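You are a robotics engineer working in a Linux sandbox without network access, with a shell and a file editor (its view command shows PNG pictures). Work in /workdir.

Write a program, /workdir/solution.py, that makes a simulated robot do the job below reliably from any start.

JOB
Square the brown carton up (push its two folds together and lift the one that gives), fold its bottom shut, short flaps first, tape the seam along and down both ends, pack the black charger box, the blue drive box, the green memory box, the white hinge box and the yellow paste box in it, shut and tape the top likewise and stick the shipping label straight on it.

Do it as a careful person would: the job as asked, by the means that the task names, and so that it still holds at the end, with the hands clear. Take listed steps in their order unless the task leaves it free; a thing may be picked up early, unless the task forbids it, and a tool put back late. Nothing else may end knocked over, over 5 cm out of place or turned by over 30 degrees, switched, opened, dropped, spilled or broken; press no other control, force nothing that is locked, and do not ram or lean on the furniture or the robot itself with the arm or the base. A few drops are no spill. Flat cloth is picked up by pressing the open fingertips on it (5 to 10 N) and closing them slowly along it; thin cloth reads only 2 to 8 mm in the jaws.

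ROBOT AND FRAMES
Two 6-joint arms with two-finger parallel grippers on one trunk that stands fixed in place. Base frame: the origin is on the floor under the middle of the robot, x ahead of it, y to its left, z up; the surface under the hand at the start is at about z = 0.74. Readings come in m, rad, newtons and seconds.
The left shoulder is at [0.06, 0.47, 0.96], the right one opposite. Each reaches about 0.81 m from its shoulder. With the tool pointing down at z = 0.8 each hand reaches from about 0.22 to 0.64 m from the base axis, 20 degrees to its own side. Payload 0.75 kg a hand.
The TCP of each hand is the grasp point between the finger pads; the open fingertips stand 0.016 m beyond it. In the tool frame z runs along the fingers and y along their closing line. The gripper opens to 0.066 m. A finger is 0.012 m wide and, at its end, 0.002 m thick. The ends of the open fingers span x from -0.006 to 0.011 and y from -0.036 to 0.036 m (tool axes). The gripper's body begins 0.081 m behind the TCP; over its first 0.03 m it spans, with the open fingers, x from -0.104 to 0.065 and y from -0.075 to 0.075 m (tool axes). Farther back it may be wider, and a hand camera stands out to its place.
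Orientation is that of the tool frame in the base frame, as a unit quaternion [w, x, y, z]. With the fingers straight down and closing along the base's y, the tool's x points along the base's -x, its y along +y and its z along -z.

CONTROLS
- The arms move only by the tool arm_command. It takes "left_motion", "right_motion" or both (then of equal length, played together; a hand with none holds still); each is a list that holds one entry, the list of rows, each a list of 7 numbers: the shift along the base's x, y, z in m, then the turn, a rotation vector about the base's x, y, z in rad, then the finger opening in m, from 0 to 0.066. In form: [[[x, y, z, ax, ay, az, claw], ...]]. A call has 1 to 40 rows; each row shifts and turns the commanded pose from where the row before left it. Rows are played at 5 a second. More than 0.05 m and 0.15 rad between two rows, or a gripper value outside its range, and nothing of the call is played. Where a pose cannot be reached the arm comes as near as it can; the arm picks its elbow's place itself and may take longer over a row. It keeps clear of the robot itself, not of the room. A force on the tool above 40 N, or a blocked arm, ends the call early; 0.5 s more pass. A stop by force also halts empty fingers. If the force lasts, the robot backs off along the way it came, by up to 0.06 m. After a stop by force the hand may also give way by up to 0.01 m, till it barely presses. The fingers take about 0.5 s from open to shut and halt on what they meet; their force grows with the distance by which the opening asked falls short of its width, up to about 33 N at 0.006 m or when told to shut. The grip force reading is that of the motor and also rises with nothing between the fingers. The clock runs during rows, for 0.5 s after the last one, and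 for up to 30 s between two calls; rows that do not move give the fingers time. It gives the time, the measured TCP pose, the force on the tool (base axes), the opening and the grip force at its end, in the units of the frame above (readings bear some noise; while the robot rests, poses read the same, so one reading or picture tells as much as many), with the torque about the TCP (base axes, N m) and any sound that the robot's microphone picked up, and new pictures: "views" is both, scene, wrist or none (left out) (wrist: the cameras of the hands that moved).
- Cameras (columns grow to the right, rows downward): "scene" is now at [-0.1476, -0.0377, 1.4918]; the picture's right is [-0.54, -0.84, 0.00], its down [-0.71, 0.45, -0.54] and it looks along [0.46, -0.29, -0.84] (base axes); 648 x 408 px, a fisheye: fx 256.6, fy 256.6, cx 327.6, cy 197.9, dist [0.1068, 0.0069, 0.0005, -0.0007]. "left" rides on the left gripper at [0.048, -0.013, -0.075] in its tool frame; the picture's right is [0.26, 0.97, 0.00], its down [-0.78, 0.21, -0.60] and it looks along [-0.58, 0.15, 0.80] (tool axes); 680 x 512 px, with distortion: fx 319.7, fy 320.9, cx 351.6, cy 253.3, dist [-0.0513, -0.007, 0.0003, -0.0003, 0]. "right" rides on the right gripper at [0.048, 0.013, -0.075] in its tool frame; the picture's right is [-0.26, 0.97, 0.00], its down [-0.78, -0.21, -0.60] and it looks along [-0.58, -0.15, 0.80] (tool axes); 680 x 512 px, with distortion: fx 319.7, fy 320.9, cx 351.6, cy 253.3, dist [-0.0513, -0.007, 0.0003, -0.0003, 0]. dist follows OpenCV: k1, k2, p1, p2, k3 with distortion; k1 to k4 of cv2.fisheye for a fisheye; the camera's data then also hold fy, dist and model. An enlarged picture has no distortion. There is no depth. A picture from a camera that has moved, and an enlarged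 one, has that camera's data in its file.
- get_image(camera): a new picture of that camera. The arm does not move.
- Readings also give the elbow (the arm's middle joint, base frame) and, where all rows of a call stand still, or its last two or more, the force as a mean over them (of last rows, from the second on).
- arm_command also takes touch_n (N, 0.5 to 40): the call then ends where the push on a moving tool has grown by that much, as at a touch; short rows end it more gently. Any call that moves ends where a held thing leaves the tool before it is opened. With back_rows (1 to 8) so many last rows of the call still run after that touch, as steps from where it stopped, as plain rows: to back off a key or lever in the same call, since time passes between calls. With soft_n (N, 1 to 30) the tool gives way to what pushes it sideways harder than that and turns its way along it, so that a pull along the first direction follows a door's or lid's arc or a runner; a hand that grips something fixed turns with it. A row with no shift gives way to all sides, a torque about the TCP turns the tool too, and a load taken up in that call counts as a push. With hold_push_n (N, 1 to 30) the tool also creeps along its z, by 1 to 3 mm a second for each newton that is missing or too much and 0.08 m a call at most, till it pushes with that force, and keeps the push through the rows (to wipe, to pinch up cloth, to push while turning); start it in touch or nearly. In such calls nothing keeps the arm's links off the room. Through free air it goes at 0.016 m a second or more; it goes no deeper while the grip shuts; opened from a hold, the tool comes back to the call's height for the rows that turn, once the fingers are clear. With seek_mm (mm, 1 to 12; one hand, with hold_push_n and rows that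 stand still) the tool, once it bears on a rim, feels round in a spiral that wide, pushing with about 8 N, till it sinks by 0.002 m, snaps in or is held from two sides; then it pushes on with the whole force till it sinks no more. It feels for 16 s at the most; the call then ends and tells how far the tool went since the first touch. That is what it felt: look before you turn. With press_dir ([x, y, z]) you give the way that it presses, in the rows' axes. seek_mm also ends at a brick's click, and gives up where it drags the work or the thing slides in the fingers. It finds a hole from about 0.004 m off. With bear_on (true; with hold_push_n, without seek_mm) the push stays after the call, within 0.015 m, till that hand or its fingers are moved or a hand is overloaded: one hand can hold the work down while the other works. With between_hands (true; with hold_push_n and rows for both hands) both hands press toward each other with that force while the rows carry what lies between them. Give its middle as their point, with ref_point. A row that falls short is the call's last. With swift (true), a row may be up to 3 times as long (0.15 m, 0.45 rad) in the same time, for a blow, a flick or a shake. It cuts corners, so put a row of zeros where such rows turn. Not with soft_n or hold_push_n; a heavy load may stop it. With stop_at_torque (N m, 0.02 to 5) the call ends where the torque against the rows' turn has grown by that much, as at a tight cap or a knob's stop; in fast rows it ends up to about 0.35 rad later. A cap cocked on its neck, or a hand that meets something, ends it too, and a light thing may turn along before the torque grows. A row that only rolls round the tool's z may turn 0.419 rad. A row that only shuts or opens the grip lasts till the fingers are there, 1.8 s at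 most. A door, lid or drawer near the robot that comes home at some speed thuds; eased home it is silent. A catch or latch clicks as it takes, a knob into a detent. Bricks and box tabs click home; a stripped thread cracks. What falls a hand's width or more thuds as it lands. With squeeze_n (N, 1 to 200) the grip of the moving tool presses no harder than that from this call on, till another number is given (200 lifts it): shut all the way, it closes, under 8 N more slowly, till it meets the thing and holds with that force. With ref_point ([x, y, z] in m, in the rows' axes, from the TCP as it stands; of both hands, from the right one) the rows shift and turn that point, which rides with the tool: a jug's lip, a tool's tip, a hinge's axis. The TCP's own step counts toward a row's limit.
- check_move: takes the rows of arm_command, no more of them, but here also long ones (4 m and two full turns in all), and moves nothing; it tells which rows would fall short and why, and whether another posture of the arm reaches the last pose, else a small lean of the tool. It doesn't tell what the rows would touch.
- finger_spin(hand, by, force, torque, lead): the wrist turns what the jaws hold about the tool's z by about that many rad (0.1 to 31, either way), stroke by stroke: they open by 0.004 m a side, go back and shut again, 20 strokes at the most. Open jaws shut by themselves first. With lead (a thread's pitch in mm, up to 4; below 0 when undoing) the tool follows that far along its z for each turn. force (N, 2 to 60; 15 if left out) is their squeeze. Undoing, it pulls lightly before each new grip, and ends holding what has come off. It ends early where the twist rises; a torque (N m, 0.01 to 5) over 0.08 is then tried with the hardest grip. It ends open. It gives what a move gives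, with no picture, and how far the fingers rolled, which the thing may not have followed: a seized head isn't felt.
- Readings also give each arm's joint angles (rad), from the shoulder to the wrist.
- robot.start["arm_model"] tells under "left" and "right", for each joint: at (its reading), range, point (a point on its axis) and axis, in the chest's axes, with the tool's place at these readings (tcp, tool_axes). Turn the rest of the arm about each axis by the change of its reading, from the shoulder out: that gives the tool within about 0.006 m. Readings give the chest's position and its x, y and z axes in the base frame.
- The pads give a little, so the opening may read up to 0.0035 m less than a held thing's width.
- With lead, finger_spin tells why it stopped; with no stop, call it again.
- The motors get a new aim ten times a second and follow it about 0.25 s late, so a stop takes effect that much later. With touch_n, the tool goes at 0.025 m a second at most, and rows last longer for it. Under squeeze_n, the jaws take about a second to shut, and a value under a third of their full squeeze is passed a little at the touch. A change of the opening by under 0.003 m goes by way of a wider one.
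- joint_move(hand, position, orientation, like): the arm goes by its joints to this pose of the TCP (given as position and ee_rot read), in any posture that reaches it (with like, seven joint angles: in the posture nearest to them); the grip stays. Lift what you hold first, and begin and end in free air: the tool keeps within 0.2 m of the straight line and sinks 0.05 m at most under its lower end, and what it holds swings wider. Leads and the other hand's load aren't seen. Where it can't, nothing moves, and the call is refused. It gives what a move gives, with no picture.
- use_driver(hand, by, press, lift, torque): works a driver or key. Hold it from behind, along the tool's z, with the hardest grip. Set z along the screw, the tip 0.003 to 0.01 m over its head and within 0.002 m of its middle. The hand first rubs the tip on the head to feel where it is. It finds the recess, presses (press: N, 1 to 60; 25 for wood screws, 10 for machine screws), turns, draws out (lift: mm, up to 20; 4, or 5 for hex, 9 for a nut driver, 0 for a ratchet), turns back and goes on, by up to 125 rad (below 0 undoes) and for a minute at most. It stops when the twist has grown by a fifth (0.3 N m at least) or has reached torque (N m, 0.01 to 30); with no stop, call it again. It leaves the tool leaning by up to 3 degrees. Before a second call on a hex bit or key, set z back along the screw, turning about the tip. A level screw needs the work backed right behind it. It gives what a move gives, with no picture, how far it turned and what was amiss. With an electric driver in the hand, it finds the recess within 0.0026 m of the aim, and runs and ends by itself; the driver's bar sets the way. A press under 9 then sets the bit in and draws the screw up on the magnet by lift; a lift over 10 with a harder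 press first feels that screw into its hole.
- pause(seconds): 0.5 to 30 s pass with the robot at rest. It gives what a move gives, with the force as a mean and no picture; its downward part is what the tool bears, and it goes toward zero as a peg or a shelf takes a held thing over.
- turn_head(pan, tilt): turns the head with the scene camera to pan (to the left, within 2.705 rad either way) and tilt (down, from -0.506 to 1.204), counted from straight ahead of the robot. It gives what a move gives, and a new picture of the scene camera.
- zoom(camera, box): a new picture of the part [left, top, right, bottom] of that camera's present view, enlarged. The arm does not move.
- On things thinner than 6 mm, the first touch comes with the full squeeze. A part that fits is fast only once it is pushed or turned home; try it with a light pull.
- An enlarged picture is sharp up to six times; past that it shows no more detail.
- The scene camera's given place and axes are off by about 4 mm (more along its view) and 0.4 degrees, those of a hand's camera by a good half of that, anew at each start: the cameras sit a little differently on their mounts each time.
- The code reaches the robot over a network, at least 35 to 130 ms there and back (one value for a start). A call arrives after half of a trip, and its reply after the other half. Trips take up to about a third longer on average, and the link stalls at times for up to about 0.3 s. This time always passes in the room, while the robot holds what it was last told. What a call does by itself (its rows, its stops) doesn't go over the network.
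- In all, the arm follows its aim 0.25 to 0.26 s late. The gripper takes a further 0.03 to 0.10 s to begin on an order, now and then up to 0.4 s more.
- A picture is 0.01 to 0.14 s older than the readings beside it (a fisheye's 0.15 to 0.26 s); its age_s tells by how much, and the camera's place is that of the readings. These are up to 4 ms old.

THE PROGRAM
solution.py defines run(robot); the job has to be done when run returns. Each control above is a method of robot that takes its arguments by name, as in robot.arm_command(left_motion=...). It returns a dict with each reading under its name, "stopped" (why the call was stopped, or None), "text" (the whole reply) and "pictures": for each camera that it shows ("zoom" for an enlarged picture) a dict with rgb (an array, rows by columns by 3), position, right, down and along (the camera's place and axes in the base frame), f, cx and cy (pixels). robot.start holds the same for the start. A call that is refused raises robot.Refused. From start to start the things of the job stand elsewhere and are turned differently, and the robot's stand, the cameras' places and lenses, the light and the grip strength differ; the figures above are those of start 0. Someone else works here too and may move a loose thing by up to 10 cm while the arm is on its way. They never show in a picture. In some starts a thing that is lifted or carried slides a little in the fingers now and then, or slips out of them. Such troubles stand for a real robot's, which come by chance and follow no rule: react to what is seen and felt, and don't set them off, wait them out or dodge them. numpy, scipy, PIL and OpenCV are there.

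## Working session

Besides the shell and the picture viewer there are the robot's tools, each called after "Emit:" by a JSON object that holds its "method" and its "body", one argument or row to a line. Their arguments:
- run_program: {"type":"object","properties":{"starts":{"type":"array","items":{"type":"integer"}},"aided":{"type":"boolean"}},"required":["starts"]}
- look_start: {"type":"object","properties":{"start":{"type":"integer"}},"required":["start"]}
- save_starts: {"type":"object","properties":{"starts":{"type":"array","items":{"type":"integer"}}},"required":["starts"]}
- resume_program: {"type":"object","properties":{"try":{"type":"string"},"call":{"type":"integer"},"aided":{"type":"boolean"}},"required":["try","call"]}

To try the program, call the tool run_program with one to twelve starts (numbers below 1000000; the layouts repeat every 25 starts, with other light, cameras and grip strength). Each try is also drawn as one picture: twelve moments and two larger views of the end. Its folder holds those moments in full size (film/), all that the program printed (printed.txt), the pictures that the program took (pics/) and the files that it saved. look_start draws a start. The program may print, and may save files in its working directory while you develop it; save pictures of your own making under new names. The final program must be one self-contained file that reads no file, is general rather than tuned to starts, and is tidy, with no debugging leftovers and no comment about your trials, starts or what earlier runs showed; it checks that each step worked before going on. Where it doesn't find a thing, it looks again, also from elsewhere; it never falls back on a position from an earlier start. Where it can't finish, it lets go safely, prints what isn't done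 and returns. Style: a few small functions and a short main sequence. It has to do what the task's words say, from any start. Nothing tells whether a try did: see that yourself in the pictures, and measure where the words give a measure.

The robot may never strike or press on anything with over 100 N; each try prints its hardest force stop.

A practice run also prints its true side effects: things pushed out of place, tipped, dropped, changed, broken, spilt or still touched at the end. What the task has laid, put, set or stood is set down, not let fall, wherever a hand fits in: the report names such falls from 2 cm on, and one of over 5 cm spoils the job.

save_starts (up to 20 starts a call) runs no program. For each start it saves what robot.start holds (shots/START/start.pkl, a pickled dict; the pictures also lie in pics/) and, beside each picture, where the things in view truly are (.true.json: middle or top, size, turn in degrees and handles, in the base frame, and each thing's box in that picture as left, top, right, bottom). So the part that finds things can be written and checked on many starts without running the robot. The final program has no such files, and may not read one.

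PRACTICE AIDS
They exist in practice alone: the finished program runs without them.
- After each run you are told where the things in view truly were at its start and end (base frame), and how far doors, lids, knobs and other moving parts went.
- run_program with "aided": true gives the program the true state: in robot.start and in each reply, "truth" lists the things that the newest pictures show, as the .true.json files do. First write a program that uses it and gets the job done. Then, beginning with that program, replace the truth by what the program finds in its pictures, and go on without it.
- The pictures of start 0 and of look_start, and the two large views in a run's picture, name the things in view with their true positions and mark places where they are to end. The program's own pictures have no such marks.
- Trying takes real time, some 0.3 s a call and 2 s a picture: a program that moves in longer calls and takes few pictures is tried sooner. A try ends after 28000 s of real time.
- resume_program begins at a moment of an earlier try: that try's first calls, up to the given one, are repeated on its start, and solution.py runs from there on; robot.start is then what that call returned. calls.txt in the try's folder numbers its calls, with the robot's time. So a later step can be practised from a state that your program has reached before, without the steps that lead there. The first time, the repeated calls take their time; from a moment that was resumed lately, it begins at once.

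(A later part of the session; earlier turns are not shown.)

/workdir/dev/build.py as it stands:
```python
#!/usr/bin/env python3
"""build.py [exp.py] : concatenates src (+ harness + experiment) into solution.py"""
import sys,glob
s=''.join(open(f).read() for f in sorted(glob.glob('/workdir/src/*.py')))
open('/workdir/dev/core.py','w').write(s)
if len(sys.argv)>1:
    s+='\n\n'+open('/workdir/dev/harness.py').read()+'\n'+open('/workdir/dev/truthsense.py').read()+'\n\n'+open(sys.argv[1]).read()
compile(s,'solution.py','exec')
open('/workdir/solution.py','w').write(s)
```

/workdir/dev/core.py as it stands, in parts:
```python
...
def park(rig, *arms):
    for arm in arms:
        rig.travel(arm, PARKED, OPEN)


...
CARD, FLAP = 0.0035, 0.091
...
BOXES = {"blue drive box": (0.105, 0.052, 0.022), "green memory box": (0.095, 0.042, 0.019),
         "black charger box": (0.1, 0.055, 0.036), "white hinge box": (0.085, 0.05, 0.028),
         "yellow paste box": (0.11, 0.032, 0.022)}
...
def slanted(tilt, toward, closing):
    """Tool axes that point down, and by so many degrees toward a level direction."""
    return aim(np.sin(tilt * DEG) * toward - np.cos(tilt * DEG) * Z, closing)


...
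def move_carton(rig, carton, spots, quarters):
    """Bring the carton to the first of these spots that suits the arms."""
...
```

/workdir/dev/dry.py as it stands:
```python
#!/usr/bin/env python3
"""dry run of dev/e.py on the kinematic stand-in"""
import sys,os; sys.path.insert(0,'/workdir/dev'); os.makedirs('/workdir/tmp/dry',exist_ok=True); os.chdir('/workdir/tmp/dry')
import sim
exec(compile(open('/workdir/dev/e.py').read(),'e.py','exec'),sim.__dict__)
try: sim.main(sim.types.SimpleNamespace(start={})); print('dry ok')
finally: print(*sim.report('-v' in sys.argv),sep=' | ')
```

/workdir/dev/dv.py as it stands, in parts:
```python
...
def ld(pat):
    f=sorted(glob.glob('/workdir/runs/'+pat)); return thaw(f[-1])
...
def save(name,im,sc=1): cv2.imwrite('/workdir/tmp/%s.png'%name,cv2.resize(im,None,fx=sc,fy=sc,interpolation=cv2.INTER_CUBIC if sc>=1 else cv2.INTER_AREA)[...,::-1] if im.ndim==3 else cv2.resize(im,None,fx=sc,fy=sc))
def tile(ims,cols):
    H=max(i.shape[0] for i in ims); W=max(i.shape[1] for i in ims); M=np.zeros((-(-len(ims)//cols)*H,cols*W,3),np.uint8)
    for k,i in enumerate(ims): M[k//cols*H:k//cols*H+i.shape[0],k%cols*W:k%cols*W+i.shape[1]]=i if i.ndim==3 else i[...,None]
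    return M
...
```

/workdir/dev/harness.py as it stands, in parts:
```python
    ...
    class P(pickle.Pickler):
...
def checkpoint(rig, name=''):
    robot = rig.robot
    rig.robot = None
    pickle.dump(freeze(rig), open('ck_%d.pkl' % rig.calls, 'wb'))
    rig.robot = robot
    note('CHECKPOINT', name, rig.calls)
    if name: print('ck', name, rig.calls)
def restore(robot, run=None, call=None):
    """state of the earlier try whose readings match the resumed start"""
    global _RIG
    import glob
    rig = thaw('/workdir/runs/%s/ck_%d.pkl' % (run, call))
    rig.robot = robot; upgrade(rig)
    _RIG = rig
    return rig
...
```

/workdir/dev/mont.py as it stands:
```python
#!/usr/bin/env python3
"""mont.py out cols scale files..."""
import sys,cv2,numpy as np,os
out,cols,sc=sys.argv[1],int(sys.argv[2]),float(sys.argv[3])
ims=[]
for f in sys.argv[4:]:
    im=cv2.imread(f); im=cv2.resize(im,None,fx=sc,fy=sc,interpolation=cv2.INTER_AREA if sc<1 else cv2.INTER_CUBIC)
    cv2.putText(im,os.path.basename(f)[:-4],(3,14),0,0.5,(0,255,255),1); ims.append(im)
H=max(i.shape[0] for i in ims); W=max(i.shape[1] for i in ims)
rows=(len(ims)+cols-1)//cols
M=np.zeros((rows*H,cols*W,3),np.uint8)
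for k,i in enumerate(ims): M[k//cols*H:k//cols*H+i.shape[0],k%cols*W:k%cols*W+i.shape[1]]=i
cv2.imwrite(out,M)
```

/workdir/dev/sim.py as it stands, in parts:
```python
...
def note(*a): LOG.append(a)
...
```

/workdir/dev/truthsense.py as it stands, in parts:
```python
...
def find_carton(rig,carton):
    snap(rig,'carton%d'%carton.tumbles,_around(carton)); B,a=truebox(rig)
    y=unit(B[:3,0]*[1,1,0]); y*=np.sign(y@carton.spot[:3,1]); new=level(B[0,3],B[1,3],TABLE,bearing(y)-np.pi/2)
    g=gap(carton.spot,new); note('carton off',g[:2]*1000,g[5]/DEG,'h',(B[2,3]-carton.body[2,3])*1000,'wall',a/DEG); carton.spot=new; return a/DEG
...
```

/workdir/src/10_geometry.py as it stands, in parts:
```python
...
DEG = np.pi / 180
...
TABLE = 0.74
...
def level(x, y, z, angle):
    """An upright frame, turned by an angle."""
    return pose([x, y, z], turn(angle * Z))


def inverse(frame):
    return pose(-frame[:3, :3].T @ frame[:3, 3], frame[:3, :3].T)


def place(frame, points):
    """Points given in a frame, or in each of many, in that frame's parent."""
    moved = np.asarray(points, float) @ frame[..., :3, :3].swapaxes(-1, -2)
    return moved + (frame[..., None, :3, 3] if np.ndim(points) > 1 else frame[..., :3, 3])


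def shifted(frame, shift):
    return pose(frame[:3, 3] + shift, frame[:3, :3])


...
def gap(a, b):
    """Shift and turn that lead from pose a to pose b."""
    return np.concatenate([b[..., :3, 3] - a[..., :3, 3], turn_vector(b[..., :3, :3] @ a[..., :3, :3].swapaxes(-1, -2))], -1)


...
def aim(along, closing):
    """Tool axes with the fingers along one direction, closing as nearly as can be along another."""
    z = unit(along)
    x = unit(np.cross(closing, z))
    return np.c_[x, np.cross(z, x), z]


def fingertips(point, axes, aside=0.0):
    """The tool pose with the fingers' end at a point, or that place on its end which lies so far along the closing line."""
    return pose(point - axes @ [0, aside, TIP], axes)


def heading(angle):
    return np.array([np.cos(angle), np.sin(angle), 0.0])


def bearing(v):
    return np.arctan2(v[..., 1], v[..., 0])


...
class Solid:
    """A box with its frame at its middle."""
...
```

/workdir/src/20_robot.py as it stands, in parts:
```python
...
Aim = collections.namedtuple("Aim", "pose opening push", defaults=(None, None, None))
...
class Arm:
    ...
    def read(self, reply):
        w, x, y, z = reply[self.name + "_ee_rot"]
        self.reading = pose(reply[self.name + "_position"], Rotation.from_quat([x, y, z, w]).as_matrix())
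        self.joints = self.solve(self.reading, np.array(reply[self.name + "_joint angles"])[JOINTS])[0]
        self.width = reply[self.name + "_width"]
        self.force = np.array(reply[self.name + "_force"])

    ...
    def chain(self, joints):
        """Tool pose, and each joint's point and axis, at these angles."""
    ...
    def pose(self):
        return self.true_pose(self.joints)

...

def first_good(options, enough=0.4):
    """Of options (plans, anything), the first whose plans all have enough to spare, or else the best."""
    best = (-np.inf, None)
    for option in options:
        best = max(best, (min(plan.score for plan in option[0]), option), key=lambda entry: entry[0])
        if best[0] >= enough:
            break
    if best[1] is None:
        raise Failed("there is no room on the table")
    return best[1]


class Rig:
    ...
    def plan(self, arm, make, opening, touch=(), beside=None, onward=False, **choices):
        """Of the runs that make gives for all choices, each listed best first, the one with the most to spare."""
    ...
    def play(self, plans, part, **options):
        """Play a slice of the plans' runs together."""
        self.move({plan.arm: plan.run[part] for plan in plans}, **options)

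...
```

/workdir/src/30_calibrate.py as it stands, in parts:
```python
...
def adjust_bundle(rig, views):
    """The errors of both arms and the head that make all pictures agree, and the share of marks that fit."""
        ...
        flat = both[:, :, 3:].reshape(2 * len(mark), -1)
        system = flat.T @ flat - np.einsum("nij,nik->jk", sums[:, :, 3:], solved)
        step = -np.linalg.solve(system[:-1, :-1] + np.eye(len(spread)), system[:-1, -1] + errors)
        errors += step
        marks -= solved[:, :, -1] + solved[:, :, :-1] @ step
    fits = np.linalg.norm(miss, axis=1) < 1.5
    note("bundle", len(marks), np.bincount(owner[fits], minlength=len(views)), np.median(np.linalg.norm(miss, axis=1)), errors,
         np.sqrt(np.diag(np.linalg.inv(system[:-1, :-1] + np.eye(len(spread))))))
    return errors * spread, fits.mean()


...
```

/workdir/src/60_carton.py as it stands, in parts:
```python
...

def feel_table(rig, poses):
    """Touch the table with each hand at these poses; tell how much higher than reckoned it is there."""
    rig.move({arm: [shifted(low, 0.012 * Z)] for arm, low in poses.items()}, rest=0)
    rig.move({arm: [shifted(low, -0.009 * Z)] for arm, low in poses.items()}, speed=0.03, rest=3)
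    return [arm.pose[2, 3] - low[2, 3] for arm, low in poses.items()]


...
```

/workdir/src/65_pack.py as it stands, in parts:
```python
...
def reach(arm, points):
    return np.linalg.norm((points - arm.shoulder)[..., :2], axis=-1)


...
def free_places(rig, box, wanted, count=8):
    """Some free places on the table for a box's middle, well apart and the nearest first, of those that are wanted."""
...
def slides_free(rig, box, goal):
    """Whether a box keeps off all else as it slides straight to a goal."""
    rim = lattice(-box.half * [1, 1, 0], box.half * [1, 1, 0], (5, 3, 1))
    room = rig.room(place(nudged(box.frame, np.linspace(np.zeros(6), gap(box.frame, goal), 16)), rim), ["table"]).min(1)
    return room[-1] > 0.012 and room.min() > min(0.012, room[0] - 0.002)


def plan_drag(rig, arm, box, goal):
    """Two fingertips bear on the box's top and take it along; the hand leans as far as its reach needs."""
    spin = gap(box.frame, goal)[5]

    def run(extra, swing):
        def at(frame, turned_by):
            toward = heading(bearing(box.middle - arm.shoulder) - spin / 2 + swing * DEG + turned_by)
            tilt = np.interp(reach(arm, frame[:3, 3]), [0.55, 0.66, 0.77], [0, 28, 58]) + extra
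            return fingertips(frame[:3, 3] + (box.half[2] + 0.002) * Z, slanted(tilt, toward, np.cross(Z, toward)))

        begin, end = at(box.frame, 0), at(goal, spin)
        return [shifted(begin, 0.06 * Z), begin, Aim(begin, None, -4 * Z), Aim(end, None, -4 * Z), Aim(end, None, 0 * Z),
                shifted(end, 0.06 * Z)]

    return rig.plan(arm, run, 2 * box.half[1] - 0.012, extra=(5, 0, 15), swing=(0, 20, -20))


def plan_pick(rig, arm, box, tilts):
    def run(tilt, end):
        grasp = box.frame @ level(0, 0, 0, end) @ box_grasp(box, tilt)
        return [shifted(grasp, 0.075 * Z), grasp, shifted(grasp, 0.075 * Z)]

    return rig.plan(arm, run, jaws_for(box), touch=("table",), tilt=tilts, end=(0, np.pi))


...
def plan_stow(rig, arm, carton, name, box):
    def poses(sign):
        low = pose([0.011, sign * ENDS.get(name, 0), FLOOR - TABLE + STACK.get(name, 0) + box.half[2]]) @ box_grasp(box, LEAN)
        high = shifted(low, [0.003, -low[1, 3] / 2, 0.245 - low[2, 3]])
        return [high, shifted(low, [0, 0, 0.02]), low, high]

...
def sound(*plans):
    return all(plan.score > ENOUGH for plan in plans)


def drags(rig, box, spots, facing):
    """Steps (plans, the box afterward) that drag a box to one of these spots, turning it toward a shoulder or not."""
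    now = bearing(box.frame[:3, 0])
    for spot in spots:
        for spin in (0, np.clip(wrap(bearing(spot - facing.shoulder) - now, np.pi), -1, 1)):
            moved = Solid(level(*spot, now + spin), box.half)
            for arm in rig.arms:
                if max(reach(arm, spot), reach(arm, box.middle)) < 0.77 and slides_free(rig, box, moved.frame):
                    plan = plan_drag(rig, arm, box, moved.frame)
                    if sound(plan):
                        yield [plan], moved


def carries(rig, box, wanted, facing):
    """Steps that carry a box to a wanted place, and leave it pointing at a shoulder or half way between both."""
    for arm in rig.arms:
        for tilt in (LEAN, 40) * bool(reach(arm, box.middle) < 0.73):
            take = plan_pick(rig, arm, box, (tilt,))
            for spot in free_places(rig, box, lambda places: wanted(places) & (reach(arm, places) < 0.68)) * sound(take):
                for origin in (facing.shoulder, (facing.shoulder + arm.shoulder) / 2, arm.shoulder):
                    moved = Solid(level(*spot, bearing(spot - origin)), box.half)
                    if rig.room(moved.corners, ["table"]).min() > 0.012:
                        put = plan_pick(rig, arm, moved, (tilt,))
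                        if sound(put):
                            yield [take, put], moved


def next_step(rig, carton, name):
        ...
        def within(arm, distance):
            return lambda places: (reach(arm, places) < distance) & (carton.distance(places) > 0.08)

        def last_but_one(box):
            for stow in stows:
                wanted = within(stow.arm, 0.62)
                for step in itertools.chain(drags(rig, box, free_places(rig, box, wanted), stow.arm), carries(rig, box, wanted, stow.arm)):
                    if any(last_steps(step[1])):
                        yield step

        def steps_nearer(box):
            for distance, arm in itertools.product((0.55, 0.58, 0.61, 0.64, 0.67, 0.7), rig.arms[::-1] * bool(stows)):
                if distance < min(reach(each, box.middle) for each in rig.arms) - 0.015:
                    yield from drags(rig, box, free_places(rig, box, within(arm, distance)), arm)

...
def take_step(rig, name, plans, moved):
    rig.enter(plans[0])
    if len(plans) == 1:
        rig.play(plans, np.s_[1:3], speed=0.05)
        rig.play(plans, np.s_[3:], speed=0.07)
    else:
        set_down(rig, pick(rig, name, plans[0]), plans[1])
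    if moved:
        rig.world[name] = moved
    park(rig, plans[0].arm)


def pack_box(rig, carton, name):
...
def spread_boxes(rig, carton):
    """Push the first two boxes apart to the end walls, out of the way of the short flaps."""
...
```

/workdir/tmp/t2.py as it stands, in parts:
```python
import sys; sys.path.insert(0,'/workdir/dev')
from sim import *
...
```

```bash
cd /workdir; python3 - <<'E'
s=open('src/65_pack.py').read()
a=s.index('def plan_drag'); b=s.index('def plan_pick')
s=s[:a]+'''def plan_drag(rig, arm, box, goal):
    """Two fingertips bear on the box's top and take it along; the hand leans as far as its reach needs."""
    spin = gap(box.frame, goal)[5]
    near_end = np.sign((arm.shoulder - box.middle) @ box.frame[:3, 0])

    def run(extra, swing, inset):
        def at(frame, turned_by):
            point = place(frame, [inset * near_end, 0, box.half[2] + 0.002])
            toward = heading(bearing(box.middle - arm.shoulder) - spin / 2 + swing * DEG + turned_by)
            tilt = np.interp(reach(arm, point), [0.55, 0.66, 0.77], [0, 28, 58]) + extra
            return fingertips(point, slanted(tilt, toward, np.cross(Z, toward)))

        begin, end = at(box.frame, 0), at(goal, spin)
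        return [shifted(begin, 0.05 * Z), begin, Aim(begin, None, -4 * Z), Aim(end, None, -4 * Z), Aim(end, None, 0 * Z),
                shifted(end, 0.05 * Z)]

    return rig.plan(arm, run, 2 * box.half[1] - 0.016, extra=(5, -2, 15), swing=(0, 18, -18, 36, -36), inset=(0, 0.025))


'''+s[b:]
s=s.replace("reach(arm, box.middle)) < 0.77","reach(arm, box.middle)) < 0.8")
open('src/65_pack.py','w').write(s)
E
python3 tmp/t2.py 9 12 20 22
cat > dev/e.py <<'E'
def main(robot):
    rig=restore(robot,'051_start19',103); L,R=rig.arms; c=rig.world['carton']
    c.beyond['bottom']=CARD
    move_carton(rig,c,[level(0.41,-0.21,TABLE,10*DEG)],1); find_carton(rig,c)
    move_carton(rig,c,[level(x,y,TABLE,0) for x,y in ((0.35,-0.25),(0.36,-0.23),(0.37,-0.21))],1); park(rig,L,R); find_carton(rig,c); checkpoint(rig,'upright')
    for name in BOXES:
        pack_box(rig,c,name); find_carton(rig,c); note('PACKED',name,place(inverse(c.spot),rig.truth[name]['centre'])*1000,rig.truth[name]['yaw'],name in getattr(rig,'fresh',()))
        if name[0]=='g': spread_boxes(rig,c); find_carton(rig,c); checkpoint(rig,'spread')
    checkpoint(rig,'packed')
E
python3 dev/build.py dev/e.py && python3 dev/dry.py | cut -c1-600
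```

```text
9 0.39 -0.30 dLsR dRsR sR dRsR sR 3s
12 0.35 -0.25 cLsR dRsR dLsR dLsR sR 2s
20 0.29 -0.27 dLsR dLsR dLsR dRsR sR 3s
22 0.37 -0.27 dLsR dRsR dLsR FAIL[0.717 0.21 ][(('drag', 'l', 'end/label feeder'), 2), (('inside', 'l', 'reach'), 1), (('pick', 'l', 'reach'), 1)] sR 2s
dry ok
plan_inside l -11.99  reach@0% | plan_inside l -11.99  reach@0% | plan_inside l -10.12  reach@0% | plan_pick r -0.25  link/carton@40% | plan_pick r -0.15  link/carton@40% | plan_drag l 0.09  body/label feeder@23% | plan_pick r -0.43  link/carton@40% | plan_pick r -0.16  link/carton@40% | way left 0 0.008 | plan_inside l -10.12  reach@0% | plan_inside r 0.22  body/carton@53% | plan_inside l -11.05  reach@0% | plan_inside l -11.05  reach@0% | plan_inside l -11.05  reach@0% | plan_pick r -0.03  link/carton@40% | plan_inside l -11.05  reach@0% | plan_inside l -11.05  reach@0% | plan_pick r -0.65  
```

Emit:
{"method": "resume_program", "body": {
  "try": "051_start19",
  "call": 103,
  "aided": true
}}

```text
start 19: the program ran to its end; ended at 454 s after 49 calls; force stops 0; side effects: none; picture: runs/054_start19/film.png
truly, at the start (base frame, m): brown carton middle [0.46, -0.025, 0.742], turned -90.0 degrees; black charger box middle [0.313, 0.214, 0.758], turned -87.0 degrees; brown carton inside top [0.415, -0.025, 0.833], turned -90.0 degrees; blue drive box middle [0.425, 0.274, 0.751], turned 50.0 degrees; green memory box middle [0.642, 0.118, 0.749], turned -72.0 degrees; white hinge box middle [0.668, -0.095, 0.754], turned 164.0 degrees; yellow paste box middle [0.648, -0.287, 0.751], turned -82.0 degrees; shipping label middle [0.558, 0.25, 0.815], turned -90.0 degrees; brown carton back bottom flap middle [0.364, -0.205, 0.752], turned to 0.0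 degrees (shut 90.0, open 0.0); label feeder middle [0.581, 0.25, 0.777], turned -90.0 degrees; brown carton back wall middle [0.46, -0.205, 0.752], turned to 178.0 degrees (shut 90.0, open 0.0); brown carton front bottom flap middle [0.364, -0.025, 0.742], turned to 0.0 degrees (shut 90.0, open 0.0); brown carton left bottom flap middle [0.368, 0.005, 0.749], turned to 0.0 degrees (shut 90.0, open 0.0); lithium cell middle [0.396, 0.393, 0.755], turned 90.0 degrees; lithium cell middle [0.434, 0.393, 0.755], turned -90.0 degrees; brown carton left wall middle [0.46, 0.005, 0.749], turned to 2.0 degrees (shut 90.0, open 0.0)
truly, at the end (base frame, m): brown carton middle [0.448, -0.243, 0.792], turned -90.0 degrees; black charger box middle [0.313, 0.214, 0.758], turned -87.0 degrees; brown carton inside top [0.356, -0.243, 0.748], turned -90.0 degrees; blue drive box middle [0.425, 0.27, 0.751], turned 50.0 degrees; green memory box middle [0.642, 0.118, 0.749], turned -72.0 degrees; white hinge box middle [0.668, -0.095, 0.754], turned 164.0 degrees; yellow paste box middle [0.648, -0.287, 0.751], turned -82.0 degrees; shipping label middle [0.558, 0.25, 0.815], turned -90.0 degrees; brown carton right top flap middle [0.356, -0.367, 0.885], turned to -0.0 degrees (shut 90.0, open 0.0); brown carton back top flap middle [0.265, -0.247, 0.889], turned to 0.8 degrees (shut 90.0, open 0.0); brown carton right wall middle [0.355, -0.367, 0.792], turned to 88.4 degrees (shut 90.0, open 0.0); brown carton front top flap middle [0.447, -0.243, 0.889], turned to 1.1 degrees (shut 90.0, open 0.0); lithium cell middle [0.396, 0.477, 0.755], turned -90.0 degrees; lithium cell middle [0.434, 0.477, 0.755], turned -90.0 degrees; lithium cell middle [0.396, 0.393, 0.755], turned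 90.0 degrees; lithium cell middle [0.472, 0.477, 0.755], turned 90.0 degrees
truly, parts that move: brown carton back bottom flap turns from 90 (shut) to 0 (open) degrees: 0 at the start, 0 to 90.3 on the way, 90.1 at the end; brown carton back wall turns from 90 (shut) to 0 (open) degrees: 178 at the start, 91.6 to 178 on the way, 91.6 at the end; brown carton front bottom flap turns from 90 (shut) to 0 (open) degrees: 0 at the start, 0 to 90.3 on the way, 90.1 at the end; brown carton left bottom flap turns from 90 (shut) to 0 (open) degrees: 0 at the start, 0 to 90.1 on the way, 89.9 at the end; brown carton left wall turns from 90 (shut) to 0 (open) degrees: 2 at the start, 2 to 88.4 on the way, 88.4 at the end; brown carton left top flap turns from 90 (shut) to 0 (open) degrees: -0 at the start, -0 to -0 on the way, 0 at the end; brown carton right bottom flap turns from 90 (shut) to 0 (open) degrees: 90 at the start, 89.9 to 90 on the way, 89.9 at the end; brown carton front top flap turns from 90 (shut) to 0 (open) degrees: 1.4 at the start, 1.1 to 1.4 on the way, 1.1 at the end
ck upright 122
ERR the blue drive box cannot be got hold of ['main', 'pack_box']
```

```bash
cd /workdir; d=$(ls -d runs/* | tail -1); grep -E "PACKED|off|stopp|Error|heard|not seen" $d/log.txt | cut -c1-150; dev/mont.py tmp/a.png 5 0.45 $d/s*carton*.png
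```

```text
[112] carton off [1.452 0.369] -0.2564 h -0.2104 wall 88.3
[122] carton off [6.265 5.404] -0.5729 h -2.0 wall 88.4
[123] box off blue drive box [0. 0. 0.] 0.0
[128] box off blue drive box [ 28.03  226.055   0.   ] 0.0
[133] box off blue drive box [ 28.03  226.055   0.   ] 0.0
[138] box off blue drive box [ 28.03  226.055   0.   ] 0.0
[143] box off blue drive box [ 28.03  226.055   0.   ] 0.0
[148] box off blue drive box [ 28.03  222.055   0.   ] 0.0
    pack_box(rig,c,name); find_carton(rig,c); note('PACKED',name,place(inverse(c.spot),rig.truth[name]['centre'])*1000,rig.truth[name]['yaw'],name in 
```

```bash
cd /workdir; d=runs/054_start19; grep -vE "\] (way|plan|box|snap) " $d/log.txt | sed -n '/^\[124\]/,/^\[133\]/p' | cut -c1-160; grep -E "plan_drag" $d/log.txt | head -3 | cut -c1-150; sed -n '1,200p' runs/052_start19/log.txt | grep -vE "\] (way|plan|box|snap) " | cut -c1-150 | head -12; ls $d/film | head -20
```

```text
[124] t370  L p[0.426 0.276 0.83 ] e[2 1 0] r0.1 F[2 0 1] w35.9  
[125] t372  L p[0.422 0.276 0.776] e[-2  2 -4] r0.8 F[0 0 0] w35.9  
[126] t378  L p[0.396 0.049 0.827] e[ 0  0 -3] r0.3 F[ 0  0 -3] w35.9 [0.9 0.7 1.2 0.  1.1 0.5] 
[127] t382  L p[0.347 0.505 1.115] e[ 0  1 -1] r0.2 F[3 0 2] w65.9 [-0.1 -0.3  1.8  0.   1.5 -0.1] 
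[129] t385  L p[0.424 0.276 0.828] e[ 0  2 -2] r0.1 F[ 1 -1  2] w36.0  
[130] t387  L p[0.421 0.277 0.776] e[-2  2 -4] r0.8 F[-2  1  3] w36.0  
[131] t392  L p[0.396 0.048 0.829] e[ 0  0 -1] r0.3 F[ 0  0 -2] w36.0 [0.9 0.7 1.2 0.  1.1 0.5] 
[132] t396  L p[0.348 0.505 1.112] e[ 1  1 -3] r0.4 F[ 4 -1  2] w66.1 [-0.1 -0.3  1.8 -0.   1.5 -0.1] 
[134] t399  L p[0.421 0.274 0.828] e[-3 -1 -2] r0.4 F[1 0 0] w36.1  
[135] t402  L p[0.421 0.274 0.776] e[-2 -1 -4] r0.3 F[1 0 2] w36.1  
[136] t407  L p[0.396 0.048 0.828] e[ 0 -1 -2] r0.3 F[ 0  0 -2] w36.1 [0.9 0.7 1.2 0.  1.1 0.5] 
[137] t411  L p[0.345 0.501 1.114] e[-2 -3 -2] r0.3 F[ 3 -1  2] w66.0 [-0.1 -0.4  1.8 -0.   1.5 -0.1] 
[139] t414  L p[0.422 0.275 0.829] e[-2  1 -1] r0.4 F[0 0 1] w36.0  
[140] t416  L p[0.422 0.274 0.777] e[-2  0 -3] r0.3 F[1 0 2] w36.0  
[141] t422  L p[0.395 0.047 0.829] e[-1 -2 -1] r0.4 F[ 0  0 -3] w36.0 [0.9 0.7 1.2 0.  1.1 0.5] 
[142] t425  L p[0.345 0.501 1.113] e[-2 -3 -3] r0.4 F[2 0 2] w66.1 [-0.1 -0.4  1.8 -0.   1.5 -0.1] 
[144] t428  L p[0.42  0.272 0.827] e[-4 -3 -3] r0.4 F[0 0 2] w36.0  
[145] t431  L p[0.42  0.272 0.777] e[-4 -3 -3] r0.3 F[0 0 1] w36.0  
[146] t436  L p[0.394 0.046 0.827] e[-2 -3 -3] r0.4 F[ 2 -2 -2] w36.0 [0.9 0.7 1.2 0.  1.1 0.5] 
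[147] t440  L p[0.347 0.501 1.111] e[ 0 -3 -4] r0.5 F[3 0 1] w66.0 [-0.1 -0.4  1.8 -0.   1.5 -0.1] 
[149] t443  L p[0.419 0.266 0.83 ] e[-5 -5  0] r0.3 F[1 0 2] w36.0  
[150] t445  L p[0.418 0.266 0.777] e[-6 -5 -3] r0.4 F[0 0 2] w36.0  
[151] t450  L p[0.393 0.046 0.828] e[-3 -3 -2] r0.5 F[ 0  1 -1] w36.0 [0.9 0.7 1.2 0.  1.1 0.5] 
[152] t454  L p[0.344 0.5   1.114] e[-3 -4 -2] r0.2 F[2 0 2] w66.1 [-0.1 -0.4  1.8 -0.   1.5 -0.1] 
[152] Traceback (most recent call last):
  File "solution.py", line 1398, in run
    try: main(robot)
         ~~~~^^^^^^^
  File "solution.py", line 1428, in main
    pack_box(rig,c,name); find_carton(rig,c); note('PACKED',name,place(inverse(c.spot),rig.truth[name]['centre'])*1000,rig.truth[name]['yaw'],name in getattr(ri
    ~~~~~~~~^^^^^^^^^^^^
  File "solution.py", line 1120, in pack_box
    raise Failed(f"the {name} cannot be got hold of")
<run_path>.Failed: the blue drive box cannot be got hold of

[123] plan plan_drag.<locals>.run left 0.8388 {'extra': 5, 'swing': 0, 'inset': 0}
[128] plan plan_drag.<locals>.run left 0.8388 {'extra': 5, 'swing': 0, 'inset': 0}
[133] plan plan_drag.<locals>.run left 0.8388 {'extra': 5, 'swing': 0, 'inset': 0}
[120] t361  L p[0.349 0.502 1.116] e[ 3 -2  0] r0.4 F[-1 -1 -2] w66.1 [-0.1 -0.3  1.7  0.   1.6 -0.1] 
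[121] t368  R p[ 0.416 -0.21   0.971] e[-1  1  0] r0.3 F[4 3 0] w39.9 [0.6 0.3 1.5 0.1 1.4 0.1] 
[122] t369  R p[ 0.418 -0.209  0.898] e[1 3 2] r0.4 F[1 1 1] w39.9  
[123] t370  R p[ 0.418 -0.209  0.897] e[1 3 2] r0.3 F[ 1 -1  1] w39.9  
[124] t373  R p[ 0.42  -0.207  0.833] e[3 5 7] r1.4 F[1 1 7] w39.9  
[124] OFF 0 [-14.7   2.8 -27.7] [1. 1. 7.]
[126] t375  R p[ 0.416 -0.211  0.896] e[-1  1  0] r0.3 F[ 0  0 -3] w39.9  
[127] t376  R p[ 0.414 -0.213  0.896] e[0 1 1] r0.2 F[ 4  3 -2] w39.9  
[128] t379  R p[ 0.414 -0.211  0.827] e[0 3 1] r0.4 F[0 0 3] w39.9  
[128] OFF 4 [-22.5   2.5 -33.6] [0. 0. 3.]
[129] t380  R p[ 0.413 -0.214  0.895] e[-1  0  0] r0.4 F[ 0 -1 -2] w39.9  
[130] t382  R p[ 0.411 -0.215  0.896] e[0 1 0] r0.4 F[ 5  2 -1] w39.9  
00_233s.png
01_246s.png
02_262s.png
03_277s.png
04_296s.png
05_314s.png
06_349s.png
07_370s.png
08_392s.png
09_414s.png
10_436s.png
11_454s.png
```

```bash
cd /workdir; python3 - <<'E'
s=open('src/65_pack.py').read()
s=s.replace('''        rig.play(plans, np.s_[1:3], speed=0.05)
        rig.play(plans, np.s_[3:], speed=0.07)
''','''        (plan,) = plans
        (lift,) = feel_surface(rig, {plan.arm: plan.run[1].pose})
        rig.play([displaced(plan, pose(lift * Z))], np.s_[2:], speed=0.07)
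''').replace("box.half[2] + 0.002])","box.half[2]])").replace("-4 * Z","-5 * Z")
open('src/65_pack.py','w').write(s)
s=open('src/60_carton.py').read()
s=s.replace('feel_table','feel_surface').replace("Touch the table with each hand at these poses; tell how much higher than reckoned it is there.","Touch what lies under each hand at these poses; tell how much higher than reckoned it is.")
s=s.replace("-0.009 * Z)] for arm, low","-0.011 * Z)] for arm, low")
open('src/60_carton.py','w').write(s)
s=open('src/20_robot.py').read()
s=s.replace('''def first_good(''','''def displaced(plan, change):
    """The plan with its run moved along with the thing that it works on."""
    return plan._replace(run=[aim._replace(pose=change @ aim.pose) for aim in plan.run])


def first_good(''')
open('src/20_robot.py','w').write(s)
E
cat > dev/e.py <<'E'
def main(robot):
    rig=restore(robot,'054_start19',122); L,R=rig.arms; c=rig.world['carton']
    for name in BOXES:
        pack_box(rig,c,name); find_carton(rig,c); note('PACKED',name,place(inverse(c.spot),rig.truth[name]['centre'])*1000,rig.truth[name]['yaw'],name in getattr(rig,'fresh',()))
        if name[0]=='g': checkpoint(rig,'two'); spread_boxes(rig,c); find_carton(rig,c); checkpoint(rig,'spread')
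    checkpoint(rig,'packed')
E
python3 dev/build.py dev/e.py && python3 dev/dry.py | cut -c1-100
```

```text
dry ok
plan_inside l -11.77  reach@0% | plan_inside l -11.77  reach@0% | plan_inside l -9.92  reach@0% | pl
```

Emit:
{"method": "resume_program", "body": {
  "try": "054_start19",
  "call": 122,
  "aided": true
}}

```text
start 19: the program ran to its end; ended at 503 s after 54 calls; force stops 0; side effects: none; picture: runs/055_start19/film.png
truly, at the start (base frame, m): brown carton middle [0.46, -0.025, 0.742], turned -90.0 degrees; black charger box middle [0.313, 0.214, 0.758], turned -87.0 degrees; brown carton inside top [0.415, -0.025, 0.833], turned -90.0 degrees; blue drive box middle [0.425, 0.274, 0.751], turned 50.0 degrees; green memory box middle [0.642, 0.118, 0.749], turned -72.0 degrees; white hinge box middle [0.668, -0.095, 0.754], turned 164.0 degrees; yellow paste box middle [0.648, -0.287, 0.751], turned -82.0 degrees; shipping label middle [0.558, 0.25, 0.815], turned -90.0 degrees; brown carton back bottom flap middle [0.364, -0.205, 0.752], turned to 0.0 degrees (shut 90.0, open 0.0); label feeder middle [0.581, 0.25, 0.777], turned -90.0 degrees; brown carton back wall middle [0.46, -0.205, 0.752], turned to 178.0 degrees (shut 90.0, open 0.0); brown carton front bottom flap middle [0.364, -0.025, 0.742], turned to 0.0 degrees (shut 90.0, open 0.0); brown carton left bottom flap middle [0.368, 0.005, 0.749], turned to 0.0 degrees (shut 90.0, open 0.0); lithium cell middle [0.396, 0.393, 0.755], turned 90.0 degrees; lithium cell middle [0.434, 0.393, 0.755], turned -90.0 degrees; brown carton left wall middle [0.46, 0.005, 0.749], turned to 2.0 degrees (shut 90.0, open 0.0)
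truly, at the end (base frame, m): brown carton middle [0.447, -0.248, 0.792], turned -91.0 degrees; black charger box middle [0.313, 0.214, 0.758], turned -87.0 degrees; brown carton inside top [0.355, -0.246, 0.748], turned -91.0 degrees; blue drive box middle [0.367, -0.273, 0.758], turned 0.0 degrees; green memory box middle [0.477, -0.01, 0.749], turned -112.0 degrees; white hinge box middle [0.668, -0.095, 0.754], turned 164.0 degrees; yellow paste box middle [0.648, -0.287, 0.751], turned -82.0 degrees; shipping label middle [0.558, 0.25, 0.815], turned -90.0 degrees; brown carton right top flap middle [0.353, -0.37, 0.885], turned to 0.0 degrees (shut 90.0, open 0.0); brown carton back top flap middle [0.264, -0.249, 0.889], turned to 0.9 degrees (shut 90.0, open 0.0); brown carton right wall middle [0.353, -0.37, 0.792], turned to 88.4 degrees (shut 90.0, open 0.0); brown carton front top flap middle [0.446, -0.248, 0.889], turned to 1.0 degrees (shut 90.0, open 0.0); lithium cell middle [0.396, 0.477, 0.755], turned -90.0 degrees; lithium cell middle [0.434, 0.477, 0.755], turned -90.0 degrees; lithium cell middle [0.396, 0.393, 0.755], turned 90.0 degrees; lithium cell middle [0.472, 0.477, 0.755], turned 90.0 degrees
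truly, parts that move: brown carton back bottom flap turns from 90 (shut) to 0 (open) degrees: 0 at the start, 0 to 90.2 on the way, 90.1 at the end; brown carton back wall turns from 90 (shut) to 0 (open) degrees: 178 at the start, 178 to 178 on the way, 178 at the end; brown carton front bottom flap turns from 90 (shut) to 0 (open) degrees: 0 at the start, 0 to 90.2 on the way, 90.1 at the end; brown carton left bottom flap turns from 90 (shut) to 0 (open) degrees: 0 at the start, 0 to 90 on the way, 89.9 at the end; brown carton left wall turns from 90 (shut) to 0 (open) degrees: 2 at the start, 2 to 88.4 on the way, 88.4 at the end; brown carton right wall turns from 90 (shut) to 0 (open) degrees: 88.3 at the start, 88.3 to 88.4 on the way, 88.4 at the end; brown carton right top flap turns from 90 (shut) to 0 (open) degrees: 0 at the start, 0 to 0 on the way, 0 at the end; brown carton front top flap turns from 90 (shut) to 0 (open) degrees: 1.4 at the start, 1 to 1.4 on the way, 1 at the end
ERR the green memory box cannot be got hold of ['main', 'pack_box']
```

```bash
cd /workdir; d=$(ls -d runs/* | tail -1); grep -E "PACKED|off|stopp|Error|heard|not seen" $d/log.txt | cut -c1-150; dev/mont.py tmp/a.png 3 0.6 $d/s*carton*.png
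```

```text
[123] box off blue drive box [0. 0. 0.] 0.0
[129] box off blue drive box [5.03  3.055 0.   ] 0.0
[140] carton off [-1.011 -4.083] -0.5728 h -2.0 wall 88.4
[140] PACKED blue drive box [ 12.231 -24.082  18.   ] 0.0 True
[141] box off green memory box [0. 0. 0.] 0.0
[147] box off green memory box [42.424 20.26  -0.5  ] 41.2958
[153] box off green memory box [13.273 13.329 -0.5  ] 38.0448
[159] box off green memory box [ 7.273  9.329 -0.5  ] 32.0448
[165] box off green memory box [ 8.273  6.329 -0.5  ] 29.0448
[171] box off green memory box [ 7.273  3.329 -0.5  ] 25.0448
    pack_box(rig,c,name); find_carton(rig,c); note('PACKED',name,place(inverse(c.spot),rig.truth[name]['centre'])*1000,rig.truth[name]['yaw'],name in 
```

```bash
cd /workdir; d=runs/055_start19; grep -vE "\] (way|box|snap) " $d/log.txt | grep -v "plan_[ip]" | sed -n '/^\[130\]/,/^\[152\]/p' | cut -c1-130; dev/mont.py tmp/a.png 4 0.6 $d/film/0[3-9]* $d/s*carton*
```

```text
[130] t388  R p[0.398 0.054 0.836] e[-4  4  1] r0.3 F[-4 -6  0] w66.0 [1.  0.9 1.  0.  0.9 0.2] 
[131] t390  R p[0.397 0.054 0.758] e[-5  3 -2] r0.5 F[-1 -1  1] w66.0  
[132] t391  R p[0.397 0.053 0.758] e[-5  2 -2] r0.5 F[-2 -3  2] w50.3  
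[133] t393  R p[0.398 0.052 0.836] e[-3  1  1] r0.3 F[-1  1 -2] w50.3  
[134] t397  R p[ 0.369 -0.262  0.984] e[-1  0 -1] r0.4 F[3 2 0] w50.3 [ 0.7 -0.1  2.  -0.2  1.   0.9] 
[135] t399  R p[ 0.365 -0.279  0.789] e[-2  0  2] r0.5 F[0 0 2] w50.3  
[136] t401  R p[ 0.365 -0.279  0.768] e[-1  0  1] r0.4 F[1 0 1] w50.3  
[137] t402  R p[ 0.366 -0.28   0.767] e[ 0 -1  0] r0.3 F[0 0 2] w63.1  
[138] t405  R p[ 0.369 -0.261  0.984] e[ 0  0 -1] r0.2 F[-1  0 -3] w63.1  
[139] t407  R p[ 0.342 -0.507  1.116] e[0 1 1] r0.2 F[ 0  1 -2] w66.0  
[140] carton off [-1.011 -4.083] -0.5728 h -2.0 wall 88.4
[140] PACKED blue drive box [ 12.231 -24.082  18.   ] 0.0 True
[141] plan plan_drag.<locals>.run left 0.2418 {'extra': -2, 'swing': 18, 'inset': 0}
[141] plan plan_drag.<locals>.run left 0.4026 {'extra': -2, 'swing': 0, 'inset': 0.025}
[141] plan plan_drag.<locals>.run left 0.0868 {'extra': -2, 'swing': 18, 'inset': 0.025}
[141] plan plan_drag.<locals>.run left 0.375 {'extra': -2, 'swing': 0, 'inset': 0.025}
[141] plan plan_drag.<locals>.run left 0.3289 {'extra': -2, 'swing': 36, 'inset': 0.025}
[141] plan plan_drag.<locals>.run left 0.4026 {'extra': -2, 'swing': 0, 'inset': 0.025}
[142] t413  L p[0.625 0.139 0.822] e[-3 -3 -1] r0.2 F[-6  5  1] w26.0 [ 0.6  1.   0.8 -0.2  0.9  0.7] 
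[143] t414  L p[0.625 0.138 0.785] e[-2 -4  0] r0.2 F[2 0 1] w26.0  
[144] t416  L p[0.63  0.136 0.773] e[ 3 -6 12] r1.0 F[-7  4  7] w26.0  
[145] t421  L p[0.471 0.023 0.823] e[-1 -2 -3] r0.3 F[ 2 -1 -2] w26.0 [ 0.8  0.9  0.9  0.1  1.1 -0.2] 
[146] t425  L p[0.346 0.504 1.113] e[-1  0 -3] r0.4 F[4 0 2] w66.3 [-0.1 -0.3  1.8  0.   1.5 -0.1] 
[147] plan plan_drag.<locals>.run left 0.5241 {'extra': 5, 'swing': 0, 'inset': 0}
[147] plan plan_drag.<locals>.run right 0.5038 {'extra': -2, 'swing': -18, 'inset': 0}
[147] plan plan_drag.<locals>.run left 0.5199 {'extra': 5, 'swing': 0, 'inset': 0}
[148] t430  L p[0.49  0.025 0.823] e[-3 -1  0] r0.3 F[-5  4  1] w26.1 [ 0.8  0.8  1.1 -0.2  0.8  0.6] 
[149] t431  L p[0.49  0.024 0.783] e[-3 -2 -2] r0.4 F[0 0 1] w26.1  
[150] t433  L p[0.496 0.019 0.773] e[ 2 -6 11] r1.3 F[-2  1  8] w25.9  
[151] t437  L p[ 0.475 -0.003  0.823] e[5 3 0] r0.6 F[ 1 -1 -3] w26.0 [ 0.8  0.8  1.1  0.3  0.8 -0.5] 
[152] t441  L p[0.347 0.502 1.113] e[ 0 -2 -2] r0.3 F[ 3 -1  2] w65.9 [-0.1 -0.3  1.8 -0.   1.5 -0.1] 
```

View /workdir/tmp/a.png

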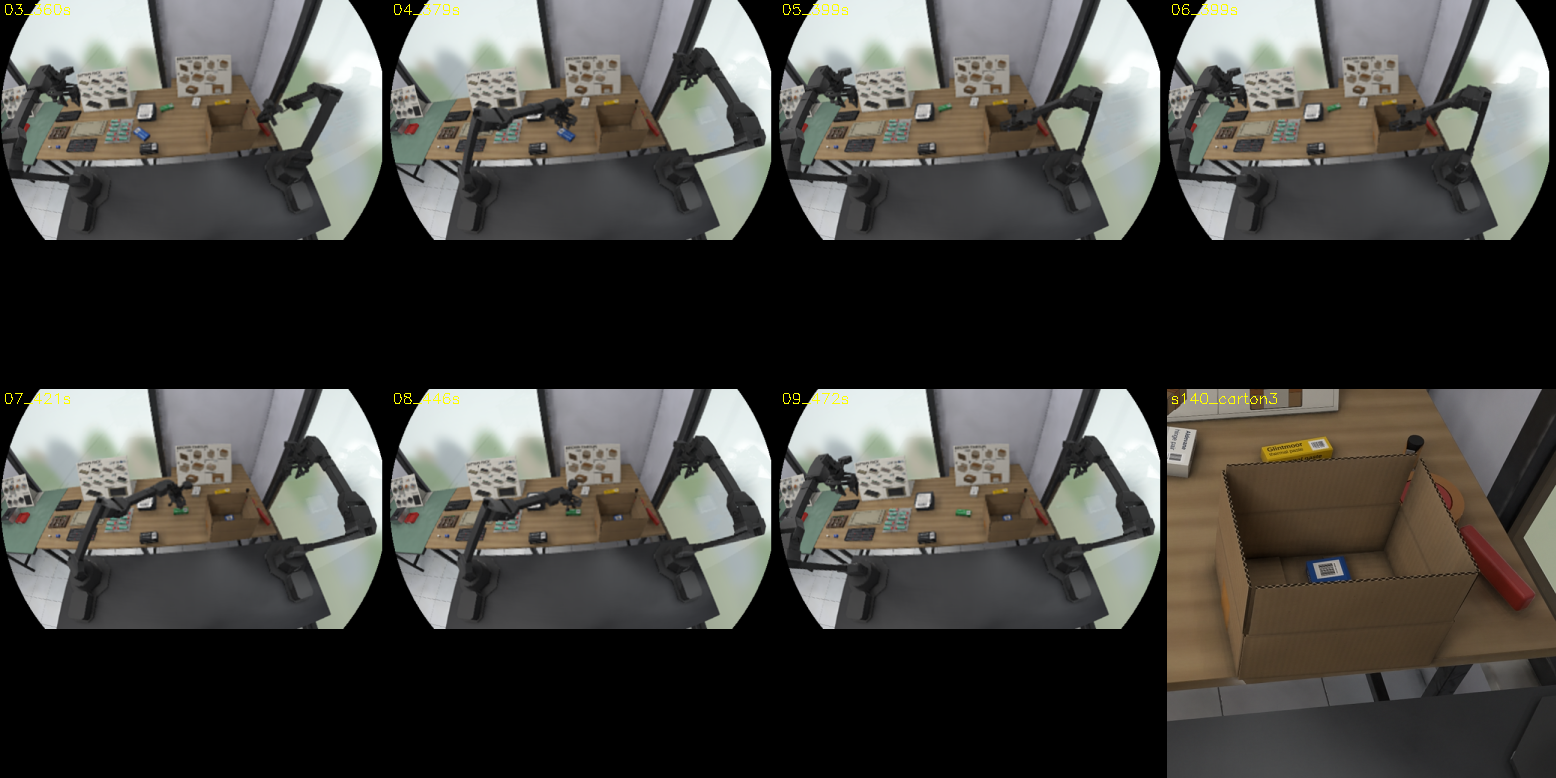

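```bash
cd /workdir; python3 - <<'E'
s=open('src/65_pack.py').read()
a=s.index('def plan_drag'); b=s.index('def plan_pick')
s=s[:a]+'''def plan_drag(rig, arm, box, spot):
    """Two fingertips bear on the box's top and take it along; the hand leans as far as its reach needs."""
    near_end = np.sign((arm.shoulder - box.middle) @ box.frame[:3, 0]) * box.frame[:3, 0]

    def run(extra, swing, inset):
        toward = heading(bearing((box.middle + spot) / 2 - arm.shoulder) + swing * DEG)
        begin, end = (fingertips(point, slanted(np.interp(reach(arm, point), [0.55, 0.66, 0.77], [0, 28, 58]) + extra,
                                                toward, np.cross(Z, toward)))
                      for point in np.array([box.middle, spot]) + inset * near_end + box.half[2] * Z)
        return [shifted(begin, 0.05 * Z), begin, Aim(begin, None, -5 * Z), Aim(end, None, -5 * Z), Aim(end, None, 0 * Z),
                shifted(end, 0.05 * Z)]

    return rig.plan(arm, run, 2 * box.half[1] - 0.016, extra=(5, -2, 15), swing=(0, 18, -18, 36, -36), inset=(0, 0.01, 0.025))


'''+s[b:]
a=s.index('def drags'); b=s.index('def carries')
s=s[:a]+'''def drags(rig, box, wanted):
    """Steps (plans, the box afterward) that drag a box to a wanted place."""
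    for spot, arm in itertools.product(free_places(rig, box, wanted), rig.arms):
        moved = Solid(pose(spot, box.frame[:3, :3]), box.half)
        if max(reach(arm, spot), reach(arm, box.middle)) < 0.8 and slides_free(rig, box, moved.frame):
            plan = plan_drag(rig, arm, box, spot)
            if sound(plan):
                yield [plan], moved


'''+s[b:]
s=s.replace('''                wanted = within(stow.arm, 0.62)
                for step in itertools.chain(drags(rig, box, free_places(rig, box, wanted), stow.arm), carries(rig, box, wanted, stow.arm)):
''','''                for step in itertools.chain(drags(rig, box, within(stow.arm, 0.6)), drags(rig, box, within(stow.arm, 0.555)),
                                            carries(rig, box, within(stow.arm, 0.62), stow.arm)):
''').replace("drags(rig, box, free_places(rig, box, within(arm, distance)), arm)","drags(rig, box, within(arm, distance))")
open('src/65_pack.py','w').write(s)
E
(python3 tmp/t2.py 19 0 1 3 8 9 10 12 13 > tmp/o1 2>&1 &  python3 tmp/t2.py 14 15 17 18 20 21 22 23 > tmp/o2 2>&1; wait); cat tmp/o1 tmp/o2
python3 dev/build.py; cat > tmp/t3.py <<'E'
import sys; sys.path.insert(0,'/workdir/dev')
from dv import *
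import dv,re
src=open('/workdir/src/30_calibrate.py').read().replace("return errors * spread, fits.mean()","return errors * spread, marks[np.unique(mark[fits])]")
exec(src,dv.__dict__)
import matplotlib; matplotlib.use('Agg'); import matplotlib.pyplot as P
f,A=P.subplots(2,3,figsize=(17,9))
for k,r in enumerate(('030_start19','030_start1')):
    V=ld(r+'/*calibration.pkl'); rig=ld(r+'/ck_35.pkl')
    for v in V:
        if v.arm: v.arm=getattr(rig,v.arm.name)
    e,M=dv.adjust_bundle(rig,V)
    A[k,0].scatter(-M[:,1],M[:,0],c=M[:,2],s=4,vmin=.73,vmax=.8,cmap='jet'); A[k,0].axis('equal')
    A[k,1].scatter(M[:,0],M[:,2],s=2); A[k,1].set_ylim(.72,.79); A[k,1].grid(); A[k,2].scatter(M[:,0],M[:,2],s=2,c=M[:,1])
P.tight_layout(); P.savefig('/workdir/tmp/a.png',dpi=85)
E
python3 tmp/t3.py 2>&1 | cut -c1-400
```

```text
19 0.35 -0.25 dLsR dLsR dLsR dRsR dRsR 7s
0 0.33 -0.35 dLsR dRsR sR dRsR dRsR 5s
1 0.33 -0.35 sR dRsR sR sR dRsR 4s
3 0.33 -0.35 dLsR dRsR sR sR sR 4s
8 0.29 -0.35 sR dRsR dLsR sR sR 10s
9 0.39 -0.30 dLsR dRsR sR dRsR sR 8s
10 0.31 -0.35 dLsR dRsR sR dRsR dRsR 6s
12 0.35 -0.25 cLsR dRsR dLsR dLsR sR 6s
13 0.29 -0.27 cLsR dLsR dLsR sR sR 5s
14 0.29 -0.25 dLsR dLcLsR dLsR dLsR sR 9s
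15 0.31 -0.35 dLsR dRsR sR dRsR sR 5s
17 0.29 -0.27 dLsR dLsR dLsR dRsR dRsR 6s
18 0.33 -0.27 dLsR dLsR dLsR dRsR sR 6s
20 0.29 -0.27 dLsR dLsR dLsR dRsR sR 8s
21 0.29 -0.30 dLsR dRsR dLsR sR sR 5s
22 0.37 -0.27 dLsR dRsR dLsR FAIL[0.717 0.21 ][(('inside', 'l', 'reach'), 1), (('pick', 'l', 'reach'), 1), (('pick', 'l', 'body/label feeder'), 1)] sR 7s
23 0.29 -0.32 sR dLcLsR dLsR sR sR 5s
Traceback (most recent call last):
  File "/workdir/tmp/t3.py", line 6, in <module>
    import matplotlib; matplotlib.use('Agg'); import matplotlib.pyplot as P
    ^^^^^^^^^^^^^^^^^
ModuleNotFoundError: No module named 'matplotlib'
```

```bash
cd /workdir; cat >> dev/dv.py <<'E'
def scatter(x,y,xr,yr,c=None,size=(560,420),grid=(0.1,0.1)):
    W,H=size; im=np.full((H,W,3),255,np.uint8); u=(np.array(x)-xr[0])/(xr[1]-xr[0])*W; v=H-(np.array(y)-yr[0])/(yr[1]-yr[0])*H
    for g in np.arange(np.ceil(xr[0]/grid[0])*grid[0],xr[1],grid[0]): k=int((g-xr[0])/(xr[1]-xr[0])*W); cv2.line(im,(k,0),(k,H),(220,220,220)); cv2.putText(im,'%.3g'%round(g,5),(k,H-4),0,0.35,(0,0,0))
    for g in np.arange(np.ceil(yr[0]/grid[1])*grid[1],yr[1],grid[1]): k=int(H-(g-yr[0])/(yr[1]-yr[0])*H); cv2.line(im,(0,k),(W,k),(220,220,220)); cv2.putText(im,'%.3g'%round(g,5),(2,k),0,0.35,(0,0,0))
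    cols=cv2.applyColorMap((np.clip(np.zeros(len(u)) if c is None else c,0,1)*255).astype(np.uint8)[:,None],cv2.COLORMAP_JET)[:,0,::-1]
    for a,b,k in zip(u,v,cols): cv2.circle(im,(int(np.clip(a,-9,W+9)),int(np.clip(b,-9,H+9))),1,tuple(map(int,k)),-1)
    return im
E
python3 - <<'E'
s=open('/workdir/tmp/t3.py').read()
s=s[:s.index('import matplotlib')]+'''ims=[]
for k,r in enumerate(('030_start19','030_start1')):
    V=ld(r+'/*calibration.pkl'); rig=ld(r+'/ck_35.pkl')
    for v in V:
        if v.arm: v.arm=getattr(rig,v.arm.name)
    e,M=dv.adjust_bundle(rig,V)
    ims+=[scatter(-M[:,1],M[:,0],(-.8,.7),(.1,1.05),(M[:,2]-.73)/.07),scatter(M[:,0],M[:,2],(.2,.9),(.72,.79),(M[:,1]+.5),grid=(.1,.01)),scatter(M[:,0],M[:,2],(.2,1),(.7,1.1),(M[:,1]+.5))]
save('a',tile(ims,3))
'''
open('/workdir/tmp/t3.py','w').write(s)
E
python3 tmp/t3.py 2>&1 | cut -c1-400
```

```text
bundle 651 [ 39 147  44 169 155 191 115 188 150 231 133 171 126 174 183 146  65  47  61 101  67] 0.3473 [ 1.168  0.716 -0.518 -1.355  0.287 -0.553  0.045  0.214 -0.275 -0.531 -0.052  2.339  0.215  0.279  0.312  0.824  0.446  0.003 -1.524  0.396 -0.963  0.265 -0.48  -0.18   0.508  0.105 -0.928 -0.158
  0.843  0.446 -0.861 -0.768 -0.891  0.02  -0.715  1.672] [0.023 0.086 0.052 0.007 0.008 0.084 0.255 0.243 0.258 0.121 0.11  0.165 0.128 0.599 0.801 0.021 0.068 0.038 0.006 0.006 0.084 0.199 0.217 0.203 0.151 0.127 0.171 0.117 0.602 0.8   0.498 0.551 0.199
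 0.26  0.227 0.133]
bundle 620 [145 129 157 162 121  96 185  75  85 155 111 108 172 116 110 132  58  51  69  38  59] 0.2982 [-0.93  -0.086  0.426  0.872 -0.428  0.684  0.049  0.015  0.045  0.123  0.019  0.435 -0.017 -0.149 -0.219  0.65   0.293 -0.279 -0.44  -0.7   -0.247 -0.033  0.079  0.093 -0.961  0.71   0.81  -0.469
  0.61   0.534  0.639 -0.988  1.847 -0.868 -2.102  0.044] [0.022 0.06  0.031 0.005 0.007 0.084 0.203 0.192 0.208 0.123 0.094 0.168 0.12  0.604 0.8   0.021 0.079 0.042 0.006 0.007 0.084 0.268 0.246 0.277 0.126 0.088 0.177 0.117 0.6   0.801 0.408 0.596 0.203
 0.292 0.2   0.128]
```

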